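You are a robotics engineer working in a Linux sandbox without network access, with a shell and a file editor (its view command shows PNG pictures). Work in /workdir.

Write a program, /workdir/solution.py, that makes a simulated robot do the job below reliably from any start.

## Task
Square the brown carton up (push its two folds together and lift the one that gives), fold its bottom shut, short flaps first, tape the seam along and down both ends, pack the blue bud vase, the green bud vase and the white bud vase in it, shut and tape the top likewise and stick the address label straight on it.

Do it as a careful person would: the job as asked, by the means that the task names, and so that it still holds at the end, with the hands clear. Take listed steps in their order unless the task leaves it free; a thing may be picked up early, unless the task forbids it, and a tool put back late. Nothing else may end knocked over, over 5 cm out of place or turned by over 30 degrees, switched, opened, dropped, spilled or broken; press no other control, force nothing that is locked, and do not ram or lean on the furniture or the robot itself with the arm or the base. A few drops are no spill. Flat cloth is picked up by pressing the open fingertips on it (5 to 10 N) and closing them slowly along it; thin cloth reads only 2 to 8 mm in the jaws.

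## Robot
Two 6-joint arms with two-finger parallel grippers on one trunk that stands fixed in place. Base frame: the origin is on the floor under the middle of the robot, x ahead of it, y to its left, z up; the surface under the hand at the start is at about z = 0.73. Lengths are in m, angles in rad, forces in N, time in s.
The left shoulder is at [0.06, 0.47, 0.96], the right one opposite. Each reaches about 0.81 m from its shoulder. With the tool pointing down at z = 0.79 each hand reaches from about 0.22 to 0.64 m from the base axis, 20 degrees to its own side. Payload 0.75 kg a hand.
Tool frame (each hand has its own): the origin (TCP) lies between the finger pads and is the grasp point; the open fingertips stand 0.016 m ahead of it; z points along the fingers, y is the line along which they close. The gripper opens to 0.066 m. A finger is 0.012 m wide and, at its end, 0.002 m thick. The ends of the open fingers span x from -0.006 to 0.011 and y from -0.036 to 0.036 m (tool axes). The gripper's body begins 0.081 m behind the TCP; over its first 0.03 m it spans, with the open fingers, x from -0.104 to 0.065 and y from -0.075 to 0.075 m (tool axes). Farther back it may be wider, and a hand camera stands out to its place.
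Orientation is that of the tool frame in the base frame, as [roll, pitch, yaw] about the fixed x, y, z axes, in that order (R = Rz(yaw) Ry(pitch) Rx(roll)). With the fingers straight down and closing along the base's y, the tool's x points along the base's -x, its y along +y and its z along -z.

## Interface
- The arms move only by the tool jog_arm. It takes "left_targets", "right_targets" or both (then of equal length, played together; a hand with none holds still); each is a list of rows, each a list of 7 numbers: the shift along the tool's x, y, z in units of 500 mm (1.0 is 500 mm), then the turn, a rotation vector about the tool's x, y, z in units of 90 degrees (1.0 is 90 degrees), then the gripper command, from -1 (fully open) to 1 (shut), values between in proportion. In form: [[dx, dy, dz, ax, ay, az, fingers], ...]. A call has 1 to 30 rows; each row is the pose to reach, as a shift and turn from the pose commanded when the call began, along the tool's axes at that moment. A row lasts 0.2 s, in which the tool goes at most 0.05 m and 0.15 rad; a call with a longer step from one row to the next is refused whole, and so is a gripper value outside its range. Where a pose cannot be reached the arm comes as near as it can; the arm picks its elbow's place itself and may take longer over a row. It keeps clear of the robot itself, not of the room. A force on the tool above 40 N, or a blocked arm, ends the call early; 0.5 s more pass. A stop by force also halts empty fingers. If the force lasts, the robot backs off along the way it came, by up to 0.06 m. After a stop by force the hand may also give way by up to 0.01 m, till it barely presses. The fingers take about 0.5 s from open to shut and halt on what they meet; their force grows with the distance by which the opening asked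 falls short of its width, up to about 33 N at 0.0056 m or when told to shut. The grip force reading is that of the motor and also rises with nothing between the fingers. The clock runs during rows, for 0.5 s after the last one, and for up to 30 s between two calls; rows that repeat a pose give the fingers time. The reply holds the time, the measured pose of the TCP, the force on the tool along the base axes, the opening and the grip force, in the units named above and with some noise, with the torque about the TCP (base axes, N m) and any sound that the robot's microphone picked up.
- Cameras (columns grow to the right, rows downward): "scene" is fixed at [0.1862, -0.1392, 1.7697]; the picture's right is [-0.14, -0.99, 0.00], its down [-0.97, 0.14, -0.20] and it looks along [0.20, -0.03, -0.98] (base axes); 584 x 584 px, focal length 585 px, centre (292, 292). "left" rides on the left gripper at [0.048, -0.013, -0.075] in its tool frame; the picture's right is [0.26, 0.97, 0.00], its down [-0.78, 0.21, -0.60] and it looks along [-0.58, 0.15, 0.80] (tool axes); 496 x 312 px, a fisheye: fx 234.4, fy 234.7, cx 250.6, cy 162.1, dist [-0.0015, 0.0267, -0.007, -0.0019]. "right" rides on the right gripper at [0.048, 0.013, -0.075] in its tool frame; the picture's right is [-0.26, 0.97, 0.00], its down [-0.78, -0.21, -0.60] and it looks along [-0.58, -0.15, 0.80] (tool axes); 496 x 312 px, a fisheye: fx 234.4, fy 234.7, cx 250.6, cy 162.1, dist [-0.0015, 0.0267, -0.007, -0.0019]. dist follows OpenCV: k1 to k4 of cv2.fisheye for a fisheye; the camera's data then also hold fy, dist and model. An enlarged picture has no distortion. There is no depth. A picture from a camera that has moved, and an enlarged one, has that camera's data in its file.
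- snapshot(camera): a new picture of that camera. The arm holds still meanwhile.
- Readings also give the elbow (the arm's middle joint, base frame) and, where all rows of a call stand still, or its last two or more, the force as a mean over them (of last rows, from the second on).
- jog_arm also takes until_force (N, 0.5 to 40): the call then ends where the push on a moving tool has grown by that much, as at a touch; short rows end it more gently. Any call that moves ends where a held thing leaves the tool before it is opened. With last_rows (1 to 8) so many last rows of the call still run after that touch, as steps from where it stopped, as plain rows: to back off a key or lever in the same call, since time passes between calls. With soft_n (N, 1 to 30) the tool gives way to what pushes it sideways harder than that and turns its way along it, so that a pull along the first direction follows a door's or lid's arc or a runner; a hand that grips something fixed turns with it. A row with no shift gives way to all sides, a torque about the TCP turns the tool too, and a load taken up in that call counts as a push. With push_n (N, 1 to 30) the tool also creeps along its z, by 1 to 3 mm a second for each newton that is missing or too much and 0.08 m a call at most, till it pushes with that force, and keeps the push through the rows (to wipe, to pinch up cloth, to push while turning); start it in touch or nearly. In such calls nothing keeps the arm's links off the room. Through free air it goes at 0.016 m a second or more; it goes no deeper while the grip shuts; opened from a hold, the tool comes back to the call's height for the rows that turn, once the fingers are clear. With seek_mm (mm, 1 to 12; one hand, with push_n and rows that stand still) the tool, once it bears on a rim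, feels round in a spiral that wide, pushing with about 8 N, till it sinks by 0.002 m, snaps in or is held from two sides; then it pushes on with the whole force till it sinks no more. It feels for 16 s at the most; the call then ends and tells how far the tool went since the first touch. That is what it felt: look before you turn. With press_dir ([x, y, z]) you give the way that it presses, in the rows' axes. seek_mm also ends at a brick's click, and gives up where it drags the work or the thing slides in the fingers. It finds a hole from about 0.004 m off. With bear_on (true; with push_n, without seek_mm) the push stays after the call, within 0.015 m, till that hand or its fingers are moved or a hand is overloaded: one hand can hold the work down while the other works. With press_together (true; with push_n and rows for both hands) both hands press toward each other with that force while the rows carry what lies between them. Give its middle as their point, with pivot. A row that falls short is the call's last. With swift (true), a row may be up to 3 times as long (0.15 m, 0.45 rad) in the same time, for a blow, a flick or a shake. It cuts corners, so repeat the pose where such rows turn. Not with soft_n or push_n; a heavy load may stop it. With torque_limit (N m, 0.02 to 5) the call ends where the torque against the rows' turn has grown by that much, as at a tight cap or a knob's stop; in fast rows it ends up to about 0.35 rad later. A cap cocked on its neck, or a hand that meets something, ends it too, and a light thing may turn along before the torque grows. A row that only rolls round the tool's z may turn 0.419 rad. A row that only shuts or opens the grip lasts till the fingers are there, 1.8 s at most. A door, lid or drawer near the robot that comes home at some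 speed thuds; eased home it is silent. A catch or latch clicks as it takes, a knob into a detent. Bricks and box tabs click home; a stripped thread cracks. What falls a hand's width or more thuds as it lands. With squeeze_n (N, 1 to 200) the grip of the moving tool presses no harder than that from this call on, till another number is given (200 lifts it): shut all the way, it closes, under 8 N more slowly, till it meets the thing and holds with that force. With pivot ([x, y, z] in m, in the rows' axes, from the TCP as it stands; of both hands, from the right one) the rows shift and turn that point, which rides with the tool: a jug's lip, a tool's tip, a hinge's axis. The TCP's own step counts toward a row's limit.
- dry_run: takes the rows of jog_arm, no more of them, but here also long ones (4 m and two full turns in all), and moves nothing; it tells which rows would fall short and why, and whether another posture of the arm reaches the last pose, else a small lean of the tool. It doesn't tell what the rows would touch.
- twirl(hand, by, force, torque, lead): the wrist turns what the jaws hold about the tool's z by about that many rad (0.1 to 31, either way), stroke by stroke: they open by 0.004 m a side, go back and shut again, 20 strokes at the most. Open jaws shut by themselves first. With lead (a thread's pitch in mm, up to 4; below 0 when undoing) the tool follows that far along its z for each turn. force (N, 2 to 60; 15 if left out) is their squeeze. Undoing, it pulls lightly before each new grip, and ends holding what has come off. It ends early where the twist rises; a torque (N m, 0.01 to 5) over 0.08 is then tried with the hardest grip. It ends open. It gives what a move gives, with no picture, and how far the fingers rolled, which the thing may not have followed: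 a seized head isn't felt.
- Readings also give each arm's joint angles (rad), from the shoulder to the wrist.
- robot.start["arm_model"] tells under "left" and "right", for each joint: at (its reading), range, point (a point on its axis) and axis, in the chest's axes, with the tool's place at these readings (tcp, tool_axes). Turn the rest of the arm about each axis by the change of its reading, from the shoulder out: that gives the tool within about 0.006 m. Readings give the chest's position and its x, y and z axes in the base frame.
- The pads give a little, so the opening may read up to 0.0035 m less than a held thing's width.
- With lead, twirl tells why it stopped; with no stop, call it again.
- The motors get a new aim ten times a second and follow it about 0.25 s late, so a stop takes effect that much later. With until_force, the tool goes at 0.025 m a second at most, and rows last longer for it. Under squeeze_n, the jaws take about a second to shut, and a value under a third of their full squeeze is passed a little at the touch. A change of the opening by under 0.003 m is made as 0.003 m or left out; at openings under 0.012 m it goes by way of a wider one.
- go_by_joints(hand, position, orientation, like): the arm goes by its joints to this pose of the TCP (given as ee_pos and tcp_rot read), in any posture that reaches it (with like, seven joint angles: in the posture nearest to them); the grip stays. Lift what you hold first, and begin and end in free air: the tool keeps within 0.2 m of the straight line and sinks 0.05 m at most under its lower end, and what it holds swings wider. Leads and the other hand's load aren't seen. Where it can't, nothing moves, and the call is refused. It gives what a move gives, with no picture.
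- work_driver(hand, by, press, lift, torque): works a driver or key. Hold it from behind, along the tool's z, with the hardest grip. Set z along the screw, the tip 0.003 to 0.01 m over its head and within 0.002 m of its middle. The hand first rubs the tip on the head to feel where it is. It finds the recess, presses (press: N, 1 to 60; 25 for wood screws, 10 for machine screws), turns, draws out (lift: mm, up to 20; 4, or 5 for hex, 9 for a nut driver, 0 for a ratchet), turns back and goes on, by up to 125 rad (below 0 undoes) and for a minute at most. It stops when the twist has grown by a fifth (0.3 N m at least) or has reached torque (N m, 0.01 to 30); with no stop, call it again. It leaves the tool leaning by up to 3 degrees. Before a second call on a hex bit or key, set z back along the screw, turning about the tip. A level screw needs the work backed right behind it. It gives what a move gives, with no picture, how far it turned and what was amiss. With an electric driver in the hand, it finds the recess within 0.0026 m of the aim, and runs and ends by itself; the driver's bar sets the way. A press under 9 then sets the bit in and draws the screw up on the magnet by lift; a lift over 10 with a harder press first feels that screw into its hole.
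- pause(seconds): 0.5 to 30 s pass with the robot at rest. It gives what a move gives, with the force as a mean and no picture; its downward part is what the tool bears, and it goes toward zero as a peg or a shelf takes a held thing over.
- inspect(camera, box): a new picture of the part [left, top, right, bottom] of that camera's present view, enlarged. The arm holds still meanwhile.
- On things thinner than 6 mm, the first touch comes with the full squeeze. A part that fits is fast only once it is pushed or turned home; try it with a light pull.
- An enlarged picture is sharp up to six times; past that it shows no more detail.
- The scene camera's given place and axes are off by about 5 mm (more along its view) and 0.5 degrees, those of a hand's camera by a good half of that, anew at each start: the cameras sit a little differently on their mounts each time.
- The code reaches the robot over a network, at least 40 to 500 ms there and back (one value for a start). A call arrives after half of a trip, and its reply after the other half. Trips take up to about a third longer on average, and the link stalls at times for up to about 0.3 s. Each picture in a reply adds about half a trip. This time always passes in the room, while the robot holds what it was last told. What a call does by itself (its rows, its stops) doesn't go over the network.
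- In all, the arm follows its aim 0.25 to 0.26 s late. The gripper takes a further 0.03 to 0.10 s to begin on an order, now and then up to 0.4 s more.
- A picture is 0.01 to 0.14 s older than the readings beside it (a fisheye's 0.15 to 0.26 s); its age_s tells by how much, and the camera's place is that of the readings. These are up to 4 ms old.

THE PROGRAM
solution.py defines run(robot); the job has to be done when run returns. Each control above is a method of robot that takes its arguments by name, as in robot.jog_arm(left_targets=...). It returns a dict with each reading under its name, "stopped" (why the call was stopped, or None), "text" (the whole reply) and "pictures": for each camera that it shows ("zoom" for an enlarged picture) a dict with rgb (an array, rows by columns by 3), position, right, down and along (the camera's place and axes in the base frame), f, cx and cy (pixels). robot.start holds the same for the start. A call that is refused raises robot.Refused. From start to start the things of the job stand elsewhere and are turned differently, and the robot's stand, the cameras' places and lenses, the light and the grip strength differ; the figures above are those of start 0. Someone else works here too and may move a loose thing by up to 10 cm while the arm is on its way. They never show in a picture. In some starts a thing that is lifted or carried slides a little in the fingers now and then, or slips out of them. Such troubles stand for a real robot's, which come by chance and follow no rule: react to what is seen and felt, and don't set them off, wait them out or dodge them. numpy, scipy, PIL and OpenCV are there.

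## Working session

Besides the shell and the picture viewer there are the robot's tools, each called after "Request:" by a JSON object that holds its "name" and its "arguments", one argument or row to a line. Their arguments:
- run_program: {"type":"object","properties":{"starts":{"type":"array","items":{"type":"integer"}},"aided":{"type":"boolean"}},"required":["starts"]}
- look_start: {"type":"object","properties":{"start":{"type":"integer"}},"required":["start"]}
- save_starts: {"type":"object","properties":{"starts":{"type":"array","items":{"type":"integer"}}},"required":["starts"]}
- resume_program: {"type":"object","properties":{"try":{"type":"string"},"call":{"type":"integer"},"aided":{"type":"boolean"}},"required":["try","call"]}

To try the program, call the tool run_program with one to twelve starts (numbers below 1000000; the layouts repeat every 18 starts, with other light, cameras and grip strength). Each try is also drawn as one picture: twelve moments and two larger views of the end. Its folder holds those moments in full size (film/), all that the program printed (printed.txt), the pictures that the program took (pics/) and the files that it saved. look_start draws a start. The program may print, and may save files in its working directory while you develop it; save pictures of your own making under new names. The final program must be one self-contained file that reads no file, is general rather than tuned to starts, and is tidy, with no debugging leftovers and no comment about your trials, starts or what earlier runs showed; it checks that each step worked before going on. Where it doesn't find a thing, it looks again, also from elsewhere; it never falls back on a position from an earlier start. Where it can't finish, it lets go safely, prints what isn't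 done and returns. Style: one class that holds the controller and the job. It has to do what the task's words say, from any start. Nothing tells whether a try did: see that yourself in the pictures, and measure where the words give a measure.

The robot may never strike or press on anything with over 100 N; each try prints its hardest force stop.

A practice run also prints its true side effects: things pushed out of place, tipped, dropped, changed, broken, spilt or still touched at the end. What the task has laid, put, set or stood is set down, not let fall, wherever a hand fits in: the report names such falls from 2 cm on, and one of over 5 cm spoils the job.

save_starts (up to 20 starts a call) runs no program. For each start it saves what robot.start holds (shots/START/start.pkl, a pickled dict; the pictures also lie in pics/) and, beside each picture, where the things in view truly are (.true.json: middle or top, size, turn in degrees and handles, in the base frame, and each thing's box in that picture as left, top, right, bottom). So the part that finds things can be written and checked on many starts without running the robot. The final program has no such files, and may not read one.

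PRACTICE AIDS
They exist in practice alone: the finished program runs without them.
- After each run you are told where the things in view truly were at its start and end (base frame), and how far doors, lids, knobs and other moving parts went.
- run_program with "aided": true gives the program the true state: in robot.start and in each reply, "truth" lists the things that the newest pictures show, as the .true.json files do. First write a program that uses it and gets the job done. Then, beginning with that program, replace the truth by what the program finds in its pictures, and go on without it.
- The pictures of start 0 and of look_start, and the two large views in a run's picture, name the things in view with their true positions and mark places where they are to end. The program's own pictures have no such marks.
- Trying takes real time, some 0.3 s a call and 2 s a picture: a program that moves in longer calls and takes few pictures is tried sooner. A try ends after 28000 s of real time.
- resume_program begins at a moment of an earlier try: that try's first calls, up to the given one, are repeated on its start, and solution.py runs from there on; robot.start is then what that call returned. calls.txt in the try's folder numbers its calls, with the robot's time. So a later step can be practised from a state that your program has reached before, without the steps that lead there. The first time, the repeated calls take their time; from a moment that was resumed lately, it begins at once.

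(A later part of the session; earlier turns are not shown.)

```bash
cd /workdir/src; cat 5_moves.py
```

```text
# ---------------------------------------------------------------- the room, and hand poses for the steps

TABLE_BLOCK = (pose([0.6, 0, TABLE - 0.1]), np.array([0.45, 1.5, 0.1]))
EASEL = (pose([0.736, 0, 0.837], spin(1, 29 * DEG)), np.array([0.05, 1.5, 0.15]))
# The robot's platform and the arms' feet, with the distance that it keeps from them.
BODY = [(pose([-0.03, 0, 0.7]), np.array([0.218, 0.62, 0.116])),
        (pose([0.06, 0.47, 0.87]), np.array([0.075, 0.075, 0.1])),
        (pose([0.06, -0.47, 0.87]), np.array([0.075, 0.075, 0.1]))]
PARK = {side: postures(side, pose(SHOULDER[side] + 0.25 * toward(SIGN[side] * 1.1) + 0.04 * Z,
                                  tool(SIGN[side] * 1.1, 90)))[0] for side in SIDES}


def viewpoints(side, target, distance, pitches):
    """Easy postures in which a hand's camera has a point in the free upper part of its picture, from farther if need be."""
    found = []
    for stretch, drop in ((1, 0), (1.15, 7), (1.3, 15), (1.45, 22)):
        sight = MOUNT[side] + stretch * distance * unit([-0.36, -0.09 * SIGN[side], 0.93])
        for turn, pitch, roll in itertools.product(range(-60, 61, 20), pitches, range(-135, 181, 45)):
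            R = tool(bearing(target - SHOULDER[side]) + turn * DEG, pitch - drop, roll)
            found += [q for q in postures(side, pose(target - R @ sight, R))[:1] if ease(q) > 0.15 and abs(q[3]) < 1.7]
        if len(found) > 30:
            break
    return np.array(found).reshape(-1, 6)


def spare(points, blocks):
    return min(block_distance(block, points).min() for block in blocks)


def leeway(side, poses, opening, blocks):
    """How much an arm has to spare along poses, among the blocks and in its joints (a radian counts as 0.1 m)."""
    qs = easiest(side, poses)
    if qs is None:
        return -1.0
    return min(0.1 * ease(qs), room(side, qs, blocks, hand_points(side, opening)).min())


def best_of(candidates, margins):
    """The candidate whose least margin is the greatest, and that margin."""
    best = (None, -np.inf)
    for candidate in candidates:
        least = np.inf
        for margin in margins(candidate):
            least = min(least, margin)
            if least <= best[1]:
                break
        else:
            best = (candidate, least)
    return best


# Squaring. The floor frame lies on the table under the lower long wall; x runs from the left fold to the right one.

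def floor_frame(place):
    skew = place[3] if len(place) > 3 else FLAT_SKEW
    return level(*(place[:2] - HALF_W * np.cos(skew) * toward(place[2])[:2]), TABLE, place[2])


def skewed(place, skew):
    """The place (x, y, yaw, skew) that a lying carton has when it is opened so far."""
    return np.array([*apply(floor_frame(place), HALF_W * np.cos(skew) * X)[:2], place[2], skew])


def backstop(roll, u, height, pitch=56):
    """The shut left hand behind the left fold."""
    return tip_at([u, 0, height], tool(0, pitch, roll), 0.002)


def backstop_way(G, roll):
    return [G @ backstop(roll, *spot) for spot in ((-0.112, 0.1), (-0.115, 0), (-0.1, 0), (-0.106, 0.011, 46), (-0.125, 0.1))]


def lifter(u, height, pitch=72):
    """The open right hand with its lower fingertip at the right fold."""
    return tip_at([u, 0, height], tool(np.pi, pitch, 90), 0.002, -WIDE / 2)


def raising(degrees, pitch=72):
    """The right hand on the arc that the right fold takes as the carton opens."""
    radius = 2 * HALF_W - np.interp(degrees, [2, 20], [0, 0.001])
    height = np.interp(degrees, [2, 20], [0.005, CARD]) + radius * np.sin(degrees * DEG)
    return lifter(0.0985 + radius * np.cos(degrees * DEG), height, pitch)


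def bending(degrees, gap=0.0):
    """Past square the fold would bite the finger in it, so the other finger goes on, on the upper wall."""
    spot = [0.033 + 2 * HALF_W * np.cos(degrees * DEG), 0, 2 * CARD + 2 * HALF_W * np.sin(degrees * DEG) + gap]
    return tip_at(spot, tool(np.pi, 96, 90), 0.002, WIDE / 2)


def raising_push(degrees):
    """The push on that fold: against the creases, and along the wall so that the carton neither tips nor slides off."""
    c, s = np.cos(degrees * DEG), np.sin(degrees * DEG)
    across = np.interp(degrees, [2, 25, 70, 128, 135], [0, 3, 5, 6, 8])
    along = np.interp(degrees, [2, 6, 25, 45, 75, 88, 100, 120], [9, 16, 15, 11, 7, 22, 22, 9])
    return across * np.array([-s, 0, c]) - along * np.array([c, 0, s])


def holding(roll, degrees):
    """The left hand's pose and push while the carton opens; it leans back to keep clear of the rising wall."""
    part = np.interp(degrees, [50, 90], [0, 1])
    return (backstop(roll, -0.1015 - 0.003 * part, 0.002 + 0.009 * part, 56 - 10 * part), np.array([4, 0, -1]))


def dragging(place, height):
    """The open right hand upright on the flat carton."""
    return level(*place[:2], TABLE, place[2]) @ tip_at([0.025, 0, height], tool(np.pi / 2, 90))


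def dragging_way(place, site):
    """That hand's poses and pushes. The carton turns with it only while it slides, so it also runs in small circles."""
    parts = np.linspace(0, 1, 13 + int(abs(site[2] - place[2]) / (1.3 * DEG)))[:, None]
    phase = np.arange(len(parts))[:, None] * np.pi / 4
    radius = min(0.007, 0.05 * abs(site[2] - place[2])) * np.minimum(1, np.minimum(phase, phase[::-1]) / np.pi)
    places = place + np.minimum(1.15 * parts, 1) * (site - place) + radius * (np.cos(phase) * X + np.sin(phase) * Y)
    pulls = 2.5 * unit(np.diff(places, axis=0) * [1, 1, 0])
    return [(dragging(spot, 0.0095), pull - 6 * Z) for spot, pull in zip(places[1:], pulls)]


def pinching(hinge, heading, pitch, roll=-90):
    """The right hand on a long flap that points toward it."""
    R = tool(heading, pitch, roll)
    return pose(hinge - R[:, 2] * (0.022 + TIP), R)


def standing_way(tube, frame, roll):
    """That hand's poses on the way to the lying carton's upper flap (four), till the carton stands in a frame, and away."""
    hinge = apply(lying(*tube), [HALF_W * np.cos(tube[3]), HALF_W * np.sin(tube[3]) + CARD / 2, LONG_H])
    end = apply(frame, [0, -HALF_W - CARD / 2, LONG_H - 0.0005])
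    heading, turned, top = tube[2] + np.pi / 2, bearing(-frame[:3, 1]), max(end[2], 0.86) + 0.073
    back = 0.05 * toward(heading)
    spots = [(hinge + offset, heading, 30) for offset in (0.06 * Z - back, -0.008 * Z - back, -0.008 * Z, 0 * Z)]
    spots += [([*hinge[:2], top], heading, 70), ([*end[:2], top], turned, 97), (end, turned, 95), (end + 0.09 * Z, turned, 85)]
    return [pinching(*spot, roll) for spot in spots]


OPENING_POSES = [lifter(0.255, 0), *map(raising, (20, 45, 70, 90)), *map(bending, (90, 112, 135))]
FLAT_POINTS = grid(np.linspace(-0.165, 0.165, 12), np.linspace(-0.114, 0.114, 9), [0.006])
LEANING_POINTS = grid(np.linspace(0, 0.13, 8), np.linspace(-0.114, 0.114, 11), [0]) @ spin(1, 136 * DEG) + [-0.103, 0, 0]


def squaring_margins(place, site, blocks):
    """Yields the margins (m) that dragging the flat carton from its place to a site and squaring it there would have."""
    G = floor_frame(site)
    yield 0.03 - 0.01 * norm(site[:2] - place[:2]) - 0.002 * abs(site[2] - place[2])
    flat = apply(level(*site[:2], TABLE, site[2]), FLAT_POINTS)
    yield min(flat[:, 0].min() - 0.2, apply(G, [[-0.115, 0, 0], [0.25, 0, 0]])[:, 0].min() - 0.28)
    yield spare(np.vstack([flat, apply(G, LEANING_POINTS)]), blocks)
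    yield max(leeway('left', backstop_way(G, roll), 0, blocks) for roll in (-90, 90))
    yield leeway('right', [G @ T for T in OPENING_POSES], WIDE, blocks)
    hinge, heading = apply(G, [0, -LONG_H, 0.135]), site[2] + np.pi / 2
    yield leeway('right', [pinching(hinge - toward(heading) * back, heading, 30) for back in (0.05, 0)], WIDE, blocks)
    way = [spare(apply(level(*p[:2], TABLE, p[2]), FLAT_POINTS), blocks) for p in np.linspace(place, site, 6)]
    yield min(way) if min(way) < way[0] - 0.002 else np.inf


def best_site(ranges, favourite, margins):
    """The site (x, y, yaw) with the best margins, on a grid and then on a finer one round its best."""
    sites = grid(*ranges)
    site, _ = best_of(sites[np.argsort(norm((sites - favourite) * [1, 1, 0.1]))], margins)
    return best_of(site + grid(*[np.array([0, -1, 1, -2, 2]) * (values[1] - values[0]) / 3 for values in ranges]), margins)


def plan_squaring(place, blocks):
    ranges = np.arange(0.34, 0.48, 0.018), np.arange(-0.36, -0.15, 0.018), np.arange(-105, -49, 9) * DEG
    return best_site(ranges, [0.39, -0.28, -1.35], lambda site: squaring_margins(place, site, blocks))




# Flaps, tape and turning over; all in the frame of the standing carton. A waypoint is a pose and a push.

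NEAR, FRONT, FAR, BACK = range(4)
STRADDLE, TWO_TIPS, CLAMP = 0.034, 0.05, 7
WORK_SITE = np.array([0.4, -0.19, 147 * DEG])


def on_flap(flap, degrees, radius, gap):
    """A spot over a flap's outer face, and the push there that bends the flap so far."""
    out, c, s = toward(flap * np.pi / 2), np.cos(degrees * DEG), np.sin(degrees * DEG)
    half, height, width = (HALF_W, LONG_H, 1) if flap % 2 else (HALF_L, SHORT_H, 0.45)
    face, moment = out * c + Z * s, width * np.interp(degrees, [-30, 0, 25, 90, 135], [-0.22, 0, 0.21, 0.35, 0.45])
    spot = out * (half + CARD / 2) + Z * height + (Z * c - out * s) * radius + face * (CARD / 2 + gap)
    return spot, -face * moment / radius


def spreading(side, degrees):
    """A half open hand astride a long flap, its inner finger on the flap."""
    flap, R = (BACK, tool(np.pi, 45)) if side == 'left' else (FRONT, tool(0, 70))
    spot, push = on_flap(flap, degrees, 0.047, -CARD)
    return tip_at(spot + 0.03 * X, R, y=-STRADDLE / 2), push * (degrees < 0)


def folding_short(side, degrees, gap=0.0):
    flap, R = (NEAR, tool(np.pi, 40)) if side == 'left' else (FAR, tool(0, np.interp(degrees, [0, 90], [62, 85]), 90))
    spot, push = on_flap(flap, degrees, 0.045, gap + 0.0025)
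    return tip_at(spot, R), push


def tucking(flap, x, depth, force=0, opening=0.052):
    """The right hand upright astride an end wall, its inner fingertip on the short flap so far from the middle."""
    return tip_at(toward(flap * np.pi / 2) * (x + opening / 2) + [0, -0.002, SHORT_H - depth], tool(0, 90, 90)), -Z * force


def folding_long(side, degrees, gap=0.0):
    flap, R = (BACK, tool(135 * DEG, 40)) if side == 'left' else (FRONT, tool(-90 * DEG, 33))
    spot, push = on_flap(flap, degrees, 0.05, gap + 0.003)
    return tip_at(spot + 0.02 * X, R), push


def holding_down(opening, roll, force, gap=0.0):
    """The left hand with one fingertip on the shut back flap; opened and rolled level, the other is on the front flap."""
    return tip_at([0.02, -0.017, LONG_H + CARD / 2 + gap], tool(135 * DEG, 40, roll), 0.007, opening / 2), -Z * force


def holding_aside(y, gap=0.0, down=0, along=0):
    """The left hand with both fingertips on the back flap, lying low so that the tape gun can pass."""
    return tip_at([0.03, y, LONG_H + CARD / 2 + gap], tool(120 * DEG, 30), 0.007), along * X - down * Z


def clamping(side, y, z, gap=0.0, force=0):
    """A shut hand on an end wall."""
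    R = tool(-192 * DEG, 48) if side == 'left' else tool(-28 * DEG, 48)
    return tip_at([-SIGN[side] * (HALF_L + CARD + gap), y, z], R, -0.001), SIGN[side] * force * X


GUN_GRASP, GUN_OPENING = pose([-0.185, 0.0335, -0.009], tool(0, 51, 180)), 0.053
GUN_POINTS = np.vstack([drum(GUN_HUB, (0.055, -0.028), (0.055, 0.028))[::2], grid((0.012, -0.03), (-0.012, 0.03), (-0.028, 0.028)),
                        grid((-0.2, -0.25, -0.3), (0.022, 0.045), (-0.015, 0.015))])


ROLLER_OUT, ROLLER_UP = HALF_L + CARD + 0.012, CARD / 2 + 0.012


def gun_at(x, height, degrees, y=0.0):
    """The upright gun, its roller so high above the long hinges and its handle so far above the way ahead."""
    nose = -np.cos(degrees * DEG) * X - np.sin(degrees * DEG) * Z
    return pose([x, y, LONG_H + height], np.column_stack([nose, np.cross(Y, nose), Y]))


TAPE_WAY = [gun_at(-0.135, 0.05, 100, 0.06), gun_at(-0.125, -0.035, 108), gun_at(-0.1, 0.014, 85), gun_at(-0.04, 0.014, 85),
            gun_at(0.02, 0.014, 83), gun_at(0.06, 0.014, 70), gun_at(0.1, 0.014, 55), gun_at(0.116, -0.044, 30)]
CARTON_ROOM = np.vstack([grid(np.linspace(-0.105, 0.105, 7), (-half, half), [height - LONG_H])
                         for half, height in ((0.07, 0.004), (0.08, 0.04), (0.1, 0.075))])
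WORK_POSES = {'left': [[spreading('left', 18), spreading('left', -28)],
                       [folding_short('left', 0, 0.03), folding_short('left', 95)],
                       [folding_long('left', -10, 0.02), folding_long('left', 90), holding_down(TWO_TIPS, 0, 0), holding_aside(-0.028)],
                       [clamping('left', 0, 0.08, 0.03), clamping('left', 0, 0.02, 0.025), clamping('left', 0, 0.02)]],
              'right': [[folding_short('right', 0, 0.03), tucking(FAR, 0.07, -0.05), tucking(NEAR, 0.07, 0.035)],
                        [folding_long('right', -10, 0.02), folding_long('right', 90)],
                        [clamping('right', 0, 0.08, 0.03), clamping('right', 0, 0.02, 0.025), clamping('right', 0, 0.02)]]}


def work_margins(site, blocks, edge):
    """Yields the margins (m) that the work on the standing carton would have at a site, with the table's edge at x = edge."""
    frames = [standing(site, upright) for upright in (True, False)]
    yield 0.03 - 0.03 * norm(site[:2] - WORK_SITE[:2]) - 0.005 * abs(site[2] - WORK_SITE[2])
    yield apply(frames[0], [HALF_L, HALF_W, 0])[0] - edge + 0.03
    yield spare(apply(frames[0], CARTON_ROOM), blocks)
    for side in SIDES:
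        for k, way in enumerate(WORK_POSES[side], 1):
            for frame in frames[:1] if k == len(WORK_POSES[side]) else frames:
                yield leeway(side, carry(frame, way), STRADDLE, blocks)


def plan_work(blocks, edge):
    ranges = np.arange(0.37, 0.45, 0.015), np.arange(-0.26, -0.15, 0.015), np.arange(130, 165, 6) * DEG
    return best_site(ranges, WORK_SITE, lambda site: work_margins(site, blocks, edge))


# Vases. A vase's frame lies in its foot, x toward the heading of the hand that holds it.

NECK_OPENING = 0.046
VASE_POINTS = drum(0 * Z, (VASE_RADIUS, 0), (VASE_RADIUS, 0.03))[::2]
# Where the vases go: close round the middle, so that the short flaps can be bent down past them. With each: the hand's
# heading and pitches, for its camera to stay inside the flaps, and the side from which the vase is slid into place.
SLOTS = [((-0.021, 0.034), 90, (80, 72, 64), (0.004, -0.007)), ((-0.021, -0.034), -90, (80, 72, 64), (0.004, 0.004)),
         ((0.024, 0.002), -90, (89,), (0.014, 0))]


def on_neck(pitch, back=0.0):
    R = tool(0, pitch)
    return pose(0.0635 * Z - R @ [0.002, 0, 0.008 + back], R)


def vase_frame(foot, heading):
    return level(*foot, heading)


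def best_hold(side, foot, pitches, blocks):
    """The heading and pitch with which a hand best takes or leaves a vase, and the margin that it has."""
    def margins(hold):
        yield 0.03 - 0.004 * abs(wrap(hold[0] - ahead)) - 0.0004 * (pitches[0] - hold[1])
        way = [on_neck(hold[1], 0.06), on_neck(hold[1]), raised(on_neck(hold[1]), 0.035)]
        yield leeway(side, carry(vase_frame(foot, hold[0]), way), NECK_OPENING, blocks)

    ahead = bearing(foot - SHOULDER[side])
    return best_of([(ahead + turn * DEG, pitch) for pitch in pitches for turn in (0, 20, -20, 45, -45, 80, -80)], margins)


def packing_way(slot, skew):
    """The vase's frames in the carton's frame, from above the flaps down into its slot."""
    (x, y), heading, _, (dx, dy) = slot
    floor, turn = CARD - LONG_H, spin(2, (heading + skew) * DEG)
    lean = -np.sign(x) * np.interp(abs(x + dx), [0.02, 0.04], [4, 10]) * DEG
    return [pose([x + dx, y + dy, floor + up], spin(1, lean) @ turn) for up in (0.185, 0.105, 0.05, 0.009)] + [
        pose([x, y, floor + 0.0015], spin(1, -np.sign(x) * 4 * DEG) @ turn)]


def plan_relay(foot, pitch, pitches, board, edge, blocks):
    """A free spot on the board or the table where the left hand can set a vase down for the right one."""
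    def margins(spot):
        yield 0.03 - 0.02 * abs(spot[0] - 0.36) - 0.02 * abs(spot[1])
        inside = -block_distance((board[0], BOARD_HALF + Z), spot)
        yield (inside - 0.012) if inside > 0 else min(-inside - 0.02, spot[0] - edge - 0.02)
        yield spare(spot + 0.02 * Z + VASE_POINTS, blocks) - 0.005
        yield best_hold('right', spot, pitches, blocks)[1]
        yield best_hold('left', spot, (pitch,), blocks)[1]

    spots = grid(np.arange(0.3, 0.48, 0.015), np.arange(-0.12, 0.1, 0.015), [TABLE])
    spots[block_distance(board, spots + 0.005 * Z) < 0, 2] = BOARD_TOP
    return best_of(spots[np.argsort(norm(spots[:, :2] - [0.36, 0]))], margins)


# The label. Its frame lies in its middle, x toward the end that the left hand does not hold.

LABEL_PLACE = level(0, -0.032, LONG_H + CARD / 2, np.pi)
LABEL_OPENING = 0.022


def on_label(skew, pitch, lean, back=0.0, up=0.0):
    """The left hand on the label's end, while the rest leans on the other end. Askew, the hand turns in its pads' plane."""
    tip = spin(1, lean * DEG) @ (-0.068 * X) + spin(1, pitch * DEG) @ (-0.022 * X) + [LABEL_HALF[0] - back, 0, up]
    return tip_at(tip, tool(0, pitch, -90) @ spin(1, skew * DEG))


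def peeling_way(skew):
    return [on_label(skew, 28, *spot) for spot in ((0, 0.042, -0.007), (0, 0.002, -0.007), (0,), (20,), (35,), (35, 0.01, 0.03))]


def sticking_way(skew, pitch):
    return [on_label(skew, pitch, *spot) for spot in ((pitch + 7, 0, 0.03), (pitch + 7,), (25,), (12,), (0,), (0, 0.03, 0.014))]


def pressing(x, y, gap=0.0, force=0):
    """The shut right hand on the label."""
    return tip_at([x, y, gap], tool(150 * DEG, 66), -0.001), -Z * force
```

```bash
cd /workdir/src; cat 1_base.py 2_models.py
```

```text
"""Squares a flat carton, shuts and tapes its bottom, packs three vases, shuts and tapes its top and labels it.

The carton's frame has its origin in the middle of the carton, x along the seam toward the near end,
y toward the front wall (the right arm's side) and z along the tube.
"""
import itertools
import re
from collections import namedtuple
from contextlib import suppress
from functools import partial

import cv2
import numpy as np
from scipy.optimize import least_squares
from scipy.spatial.transform import Rotation

DEG = np.pi / 180
X, Y, Z = np.eye(3)
SIDES = ('left', 'right')
TABLE = 0.73

# Arms
SIGN = {'left': -1.0, 'right': 1.0}
SHOULDER = {'left': np.array([0.06, 0.47, 0.96]), 'right': np.array([0.06, -0.47, 0.96])}
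UPPER_ARM, ELBOW_BEND, FOREARM, HAND = 0.30594, 0.1962, 0.3, 0.1997
JOINT_LOW = np.array([-3.054, -1.815, 0.035, -3.054, -1.8326, -3.054])
JOINT_HIGH = np.array([3.054, 1.2217, 3.1067, 3.054, 2.199, 3.054])
JOINT_FRICTION = np.array([0.003, 0.009, 0.009, 0.0033, 0.0048, 0.004])
LOAD_FRICTION = np.array([0, 0.487, 0, 0, 0, 0])
JOINT_STIFFNESS = np.array([140.0, 265, 227, 50, 50, 15])
TIP, WIDE = 0.016, 0.066

# Carton: half of its inner length and width, half heights at the long and short hinges, flap and card
HALF_L, HALF_W, LONG_H, SHORT_H, FLAP, CARD = 0.1, 0.065, 0.048, 0.0445, 0.066, 0.0035
FLAT_SKEW = 2 * DEG


# ---------------------------------------------------------------- geometry

def spin(axis, angle):
    """Rotation about a base axis; an array of angles gives an array of rotations."""
    i, j = (axis + 1) % 3, (axis + 2) % 3
    R = np.zeros(np.shape(angle) + (3, 3))
    R[..., axis, axis] = 1
    R[..., i, i] = R[..., j, j] = np.cos(angle)
    R[..., j, i] = np.sin(angle)
    R[..., i, j] = -R[..., j, i]
    return R


def pose(position, R=np.eye(3)):
    T = np.zeros(np.shape(R)[:-2] + (4, 4))
    T[..., :3, :3], T[..., :3, 3], T[..., 3, 3] = R, position, 1
    return T


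def level(x, y, z, yaw):
    return pose([x, y, z], spin(2, yaw))


def inverse(T):
    return pose(-T[:3, :3].T @ T[:3, 3], T[:3, :3].T)


def apply(T, points):
    """Points given in the frame T (or in each of an array of frames), in the frame that T is given in."""
    points = np.asarray(points, float)
    if T.ndim == 2:
        return points @ T[:3, :3].T + T[:3, 3]
    return points @ T[:, :3, :3].transpose(0, 2, 1) + T[:, None, :3, 3]


def shifted(T, offset):
    return pose(T[:3, 3] + offset, T[:3, :3])


def split(waypoint):
    """Pose and push of a waypoint, which is a pose alone or a pose with a force to push with."""
    return waypoint if isinstance(waypoint, tuple) else (waypoint, np.zeros(3))


def carry(T, waypoints):
    """Waypoints given in the frame T, in the frame that T is given in."""
    return [(T @ place, T[:3, :3] @ push) for place, push in map(split, waypoints)]


def raised(waypoint, height):
    return shifted(split(waypoint)[0], height * Z)


def above(waypoint, height):
    """The pose from which a hand comes to a waypoint: higher, and back the way that it points."""
    T = split(waypoint)[0]
    return shifted(T, height * (Z - 0.6 * T[:3, 2] * [1, 1, 0]))


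def twist(vector):
    """The pose for a shift and a rotation vector."""
    return pose(vector[:3], Rotation.from_rotvec(vector[3:]).as_matrix())


def rotation_vector(R):
    return Rotation.from_matrix(R).as_rotvec()


def norm(v):
    return np.linalg.norm(v, axis=-1)


def unit(v):
    return np.asarray(v, float) / (norm(v)[..., None] + 1e-12)


def wrap(angle):
    return (angle + np.pi) % (2 * np.pi) - np.pi


def bearing(v):
    return np.arctan2(v[1], v[0])


def toward(heading):
    return np.array([np.cos(heading), np.sin(heading), 0.0])


def apart(A, B):
    """Distance and angle between two poses."""
    return norm(A[:3, 3] - B[:3, 3]), np.arccos(np.clip((np.sum(A[:3, :3] * B[:3, :3]) - 1) / 2, -1, 1))


def between(A, B, count):
    """So many poses on the straight way from A to B, B being the last."""
    parts = np.arange(1, count + 1)[:, None] / count
    turns = Rotation.from_rotvec(parts * rotation_vector(A[:3, :3].T @ B[:3, :3])).as_matrix()
    return list(pose(A[:3, 3] + parts * (B[:3, 3] - A[:3, 3]), A[:3, :3] @ turns))


def filled(waypoints):
    """The poses of waypoints, with more on the straight ways between them."""
    poses = [split(waypoint)[0] for waypoint in waypoints]
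    return poses[:1] + [T for A, B in zip(poses, poses[1:]) for T in between(A, B, 1 + int(np.divide(apart(A, B), (0.04, 0.15)).max()))]


def tool(heading, pitch, roll=0.0):
    """Orientation of a tool that points toward a heading, pitch degrees below level; at roll 0 its camera is under it."""
    return spin(2, heading) @ spin(1, (90 + pitch) * DEG) @ spin(2, roll * DEG)


def tip_at(point, R, x=0.003, y=0.0):
    """Tool pose that brings the spot (x, y) of the fingers' end to a point."""
    return pose(np.asarray(point) - R @ [x, y, TIP], R)


def tip_of(T, x=0.003, y=0.0):
    return apply(T, [x, y, TIP])


# ---------------------------------------------------------------- kinematics

def chain(side, q):
    """Tool pose, elbow, wrist and joint axes of a posture, or of an array of postures."""
    s, q = SIGN[side], np.asarray(q).T
    waist = spin(2, s * q[0])
    elbow = SHOULDER[side] + (waist @ spin(1, q[1] + ELBOW_BEND))[..., 2] * UPPER_ARM
    fore = waist @ spin(1, q[1] + q[2])
    wrist = elbow + fore[..., 2] * FOREARM
    rolled = fore @ spin(2, s * q[3])
    R = rolled @ spin(1, q[4]) @ spin(2, s * q[5])
    axes = [s * waist[..., 2], waist[..., 1], waist[..., 1], s * fore[..., 2], rolled[..., 1], s * R[..., 2]]
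    return pose(wrist + R[..., 2] * HAND, R), elbow, wrist, np.array(axes)


def forward(side, q):
    return chain(side, q)[0]


def postures(side, T):
    """The joint angles that give a tool pose: with the wrist bent either way, or none."""
    wrist = T[:3, 3] - HAND * T[:3, 2] - SHOULDER[side]
    cosine = (wrist @ wrist - UPPER_ARM ** 2 - FOREARM ** 2) / (2 * UPPER_ARM * FOREARM)
    if abs(cosine) > 0.975:
        return []
    s, waist, bend = SIGN[side], bearing(wrist), np.arccos(cosine)
    shoulder = (np.arctan2(norm(wrist[:2]), wrist[2]) - ELBOW_BEND
                - np.arctan2(FOREARM * np.sin(bend), UPPER_ARM + FOREARM * cosine))
    M = (spin(2, waist) @ spin(1, shoulder + bend + ELBOW_BEND)).T @ T[:3, :3]
    a, b, c = np.arctan2(M[1, 2], M[0, 2]), np.arccos(np.clip(M[2, 2], -1, 1)), np.arctan2(M[2, 1], -M[2, 0])
    arm = [s * waist, shoulder, bend + ELBOW_BEND]
    return [np.array(arm + [s * a, b, s * c]), np.array(arm + [s * wrap(a + np.pi), -b, s * wrap(c + np.pi)])]


def give(side, q, force, load):
    """How far the soft joints yield to the arm's weight, to a push with that force and to a load (mass, centre)."""
    T, elbow, wrist, axes = chain(side, q)
    pivots = np.array([SHOULDER[side], SHOULDER[side], elbow, wrist, wrist, wrist])
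    upper, fore, hand = elbow - SHOULDER[side], wrist - elbow, T[:3, 3] - wrist
    arms = np.array([0 * Z, 0.059 * upper + 0.046 * fore + 0.012 * hand, 0.019 * fore + 0.008 * hand,
                     0.055 * hand, 0.04 * hand, 0 * Z])
    moments = np.cross(T[:3, 3] - pivots, force) + np.cross(apply(T, load[1]) - pivots, 9.81 * load[0] * Z)
    return np.sum(axes * (np.cross(arms, Z) + moments / JOINT_STIFFNESS[:, None]), axis=1)


def grid(*ranges):
    return np.array(list(itertools.product(*ranges)), float)


def hand_points(side, opening):
    """Points on the outside of a hand, in its tool frame."""
    half = 500 * opening
    fingers = [grid((back, 0, front), (-y - half, -half, half, y + half), [z])
               for back, front, y, z in ((-1, 7, 2, 16), (-10, 12, 10, 0), (-19, 19, 24, -24), (-28, 28, 32, -50))]
    rail = [grid((-20, 0, 20), (-76, -52, 52, 76), (-70, -98)), grid((-40, 30), (-26, 0, 26), (-70, -98))]
    camera = grid((42, 65), (4 * SIGN[side], 24 * SIGN[side]), (-68, -92))
    housing = grid((-112, -92, -72, -50), (-28, 0, 28), (-94, -134))
    wrist = grid((-32, 0, 32), (-32, 0, 32), (-134, -165, -200, -230))
    return np.vstack(fingers + rail + [camera, housing, wrist]) / 1000


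HAND_BALLS = np.array([[0, 0, -0.025], [0, -0.045, -0.085], [0, 0.045, -0.085], [-0.08, 0, -0.114],
                       [0.053, 0, -0.08], [0, 0, -0.14], [0, 0, -0.2]])
BALL_RADII = np.array([0.045, 0.045, 0.045, 0.047, 0.03, 0.05, 0.05] + [0.05] * 5 + [0.06] * 4)


def arm_balls(side, q):
    """Centres of the balls that cover an arm, for an array of postures."""
    T, elbow, wrist, _ = chain(side, q)
    fore = [wrist + (elbow - wrist) * part for part in (0.2, 0.4, 0.6, 0.8, 1.0)]
    upper = [elbow + (SHOULDER[side] - elbow) * part for part in (0.25, 0.5, 0.75, 1.0)]
    return np.concatenate([apply(T, HAND_BALLS), np.stack(fore + upper, axis=1)], axis=1)


def block_distance(block, points):
    """Distance of points from a block (pose, half sizes, or radius and half height); negative inside it."""
    local = (points - block[0][:3, 3]) @ block[0][:3, :3]
    if len(block[1]) == 2:
        local = np.stack([norm(local[..., :2]), local[..., 2]], axis=-1)
    over = np.abs(local) - block[1]
    return norm(np.maximum(over, 0)) + np.minimum(over.max(axis=-1), 0)


def follow(side, q, poses):
    """Postures for a row of poses, each the nearest to the one before; None if a pose is out of reach."""
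    found = []
    for T in poses:
        options = postures(side, T)
        if not options:
            return None
        for option in options:
            option[3::2] = q[3::2] + wrap(option[3::2] - q[3::2])
        q = options[np.abs(np.array(options) - q).sum(axis=1).argmin()]
        found.append(q)
    return np.array(found)


def ease(qs):
    """How far (rad) postures stay from the joints' ends, from a straight arm and from a straight wrist."""
    qs = np.atleast_2d(qs)
    flipped = np.ptp(np.sign(qs[:, 4])) > 0
    return min((qs - JOINT_LOW).min(), (JOINT_HIGH - qs).min(), qs[:, 2].min() - 0.55,
               -0.1 if flipped else np.abs(qs[:, 4]).min() - 0.08)


def easiest(side, waypoints):
    """The postures that take an arm through waypoints with the most ease; None if there are none."""
    poses = [split(waypoint)[0] for waypoint in waypoints]
    ways = [follow(side, q, poses) for q in postures(side, poses[0])]
    ways = [qs for qs in ways if qs is not None]
    return max(ways, key=lambda qs: min(ease(qs), 0.3) + 0.01 * np.sign(qs[0, 4])) if ways else None


def room(side, qs, blocks, points):
    """Distance of an arm, whose hand has these points, from each block (rows) in each posture (columns)."""
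    hand, balls = apply(forward(side, qs), points), arm_balls(side, qs)[:, 6:-3]
    return np.array([np.minimum(block_distance(block, hand).min(axis=1),
                                (block_distance(block, balls) - BALL_RADII[6:-3]).min(axis=1)) for block in blocks])


def arm_gap(left, right):
    """Distance between the arms for each pair of postures."""
    spans = norm(arm_balls('left', left)[:, :, None] - arm_balls('right', right)[:, None])
    return (spans - BALL_RADII - BALL_RADII[:, None]).min(axis=(1, 2))


# ---------------------------------------------------------------- shapes of the things, each a list of convex solids

CUBE = grid((0, 1), (0, 1), (0, 1))
RING = np.array([toward(angle) for angle in np.arange(20) * np.pi / 10])
VASE_HEIGHT, VASE_RADIUS, BOARD_TOP, LABEL_Z = 0.07, 0.0265, TABLE + 0.012, TABLE + 0.075
LABEL_HALF = np.array([0.051, 0.03, 0.0001])
BOARD_HALF, FEEDER_HALF = np.array([0.095, 0.085, 0.006]), np.array([0.06, 0.06, 0.0375])
GUN_Z = TABLE + 0.029
GUN_HUB, GUN_HANDLE = np.array([-0.106, 0.06, 0.0]), np.array([-0.227, 0.033, 0.0])


def brick(centre, half):
    return np.asarray(centre) + (2 * CUBE - 1) * half


def drum(centre, *rings):
    """A round solid through the rings (radius, height)."""
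    return np.vstack([centre + RING * radius + Z * height for radius, height in rings])


def placed(T, solids):
    return [apply(T, solid) for solid in solids]


def carton(skew, upper, lower):
    """Walls and flaps in the carton's frame; the flaps' angles, inward, go near, front, far, back."""
    u, v = X * HALF_L, toward(skew) * HALF_W
    corners, solids = [u - v, u + v, v - u, -u - v, u - v], []
    for k in range(4):
        start, edge, height = corners[k], corners[k + 1] - corners[k], LONG_H if k % 2 else SHORT_H
        along = edge / np.hypot(edge[0], edge[1])
        out = np.array([along[1], -along[0], 0])
        solids.append(start - Z * height + CUBE @ [edge, 2 * height * Z, out * CARD])
        for up, angle in ((Z, upper[k]), (-Z, lower[k])):
            reach, face = up * np.cos(angle) - out * np.sin(angle), out * np.cos(angle) + up * np.sin(angle)
            hinge = start + along * 0.004 + (out - face) * CARD / 2 + up * height
            solids.append(hinge + CUBE @ [edge - along * 0.008, reach * FLAP, face * CARD])
    return solids


def lying(x, y, yaw, skew):
    """Frame of a carton that lies on a long wall; its upper flaps are those toward the robot."""
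    return pose([x, y, TABLE + CARD + HALF_W * np.sin(skew)], spin(2, yaw) @ spin(0, np.pi / 2))


FLAT_CARTON = carton(FLAT_SKEW, np.zeros(4), np.zeros(4))


def flat_shape(p):
    return placed(lying(*p, FLAT_SKEW), FLAT_CARTON)


def tube_shape(p, shut):
    return placed(lying(*p), carton(p[3], np.zeros(4), np.full(4, np.pi / 2 * shut)))


def standing(p, upright):
    """Frame of a carton (x, y, yaw) that stands on its shut bottom, or else on the edges of its open top flaps."""
    return level(p[0], p[1], TABLE + LONG_H + (CARD / 2 if upright else FLAP), p[2])


def box_shape(p, upright):
    """A standing carton: x, y, yaw, skew and the angles of its four upper flaps."""
    return placed(standing(p, upright), carton(p[3], p[4:8], np.full(4, np.pi / 2 * upright)))


def board_shape(p):
    return placed(level(p[0], p[1], TABLE + BOARD_HALF[2], p[2]), [brick(0 * Z, BOARD_HALF)])


def feeder_shape(p):
    return placed(level(p[0], p[1], (TABLE + LABEL_Z) / 2, p[2]), [brick(0 * Z, FEEDER_HALF)])


def label_shape(p):
    return placed(level(p[0], p[1], LABEL_Z, p[2]), [brick(0 * Z, LABEL_HALF)])


def held_label_shape(p):
    """The free part of a label that the hand holds: place and yaw of its far end, its lean and that end's height."""
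    return placed(level(p[0], p[1], p[4], p[2]) @ pose(0 * Z, spin(1, p[3])), [brick(-0.034 * X, LABEL_HALF * [2 / 3, 1, 1])])


# The red parts of the tape gun. Its frame lies in the roller, x toward the nose, z out of the hub.
GUN_RED = [drum(GUN_HUB, (0.037, 0.0235), (0.037, 0.0245)),
           np.vstack([GUN_HANDLE + octant * ([0.0575, 0.0035, 0.009] + 0.007 * unit(CUBE[1:7])) for octant in 2 * CUBE - 1])]


def gun_shape(p):
    return placed(level(p[0], p[1], GUN_Z, p[2]), GUN_RED)


GLAZE = [drum(0 * Z, (0.0215, 0.025), (0.0232, 0.032), (0.0208, 0.042), (0.0143, 0.051), (0.008, 0.056)),
         drum(0 * Z, (0.0088, 0.056), (0.0088, 0.064)), drum(0 * Z, (0.0112, 0.0685), (0.0112, 0.07))]


def vase_shape(foot, colour):
    """The glazed part of a vase; below it is a brown sleeve. The darker the glaze, the more of its edge is lost in gloss."""
    swell = {'blue': 1.0, 'green': 1.035, 'white': 1.095}[colour]
    return [solid * [swell, swell, 1] + foot for solid in GLAZE]


def vase_blocks(foot):
    return [(pose(foot + 0.022 * Z), (VASE_RADIUS, 0.022)), (pose(foot + 0.055 * Z), (0.014, 0.015))]


def board_blocks(p):
    return [(level(p[0], p[1], TABLE + BOARD_HALF[2], p[2]), BOARD_HALF)]


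def feeder_blocks(p):
    frame = level(p[0], p[1], LABEL_Z, p[2])
    return [(frame @ pose([0.032, 0, -FEEDER_HALF[2]]), FEEDER_HALF), (frame, LABEL_HALF)]


def gun_blocks(p):
    frame = level(p[0], p[1], GUN_Z, p[2])
    return [(frame @ pose(GUN_HUB), (0.056, 0.03)), (frame @ pose([-0.22, 0.03, 0]), (0.075, 0.018, 0.03)),
            (frame @ pose([-0.03, 0.01, 0]), (0.045, 0.028, 0.03))]


def carton_blocks(solids, frame):
    """A block round the carton's solids, along the axes of a frame."""
    corners = apply(inverse(frame), np.vstack(solids))
    return [(frame @ pose((corners.min(axis=0) + corners.max(axis=0)) / 2), np.ptp(corners, axis=0) / 2)]
```

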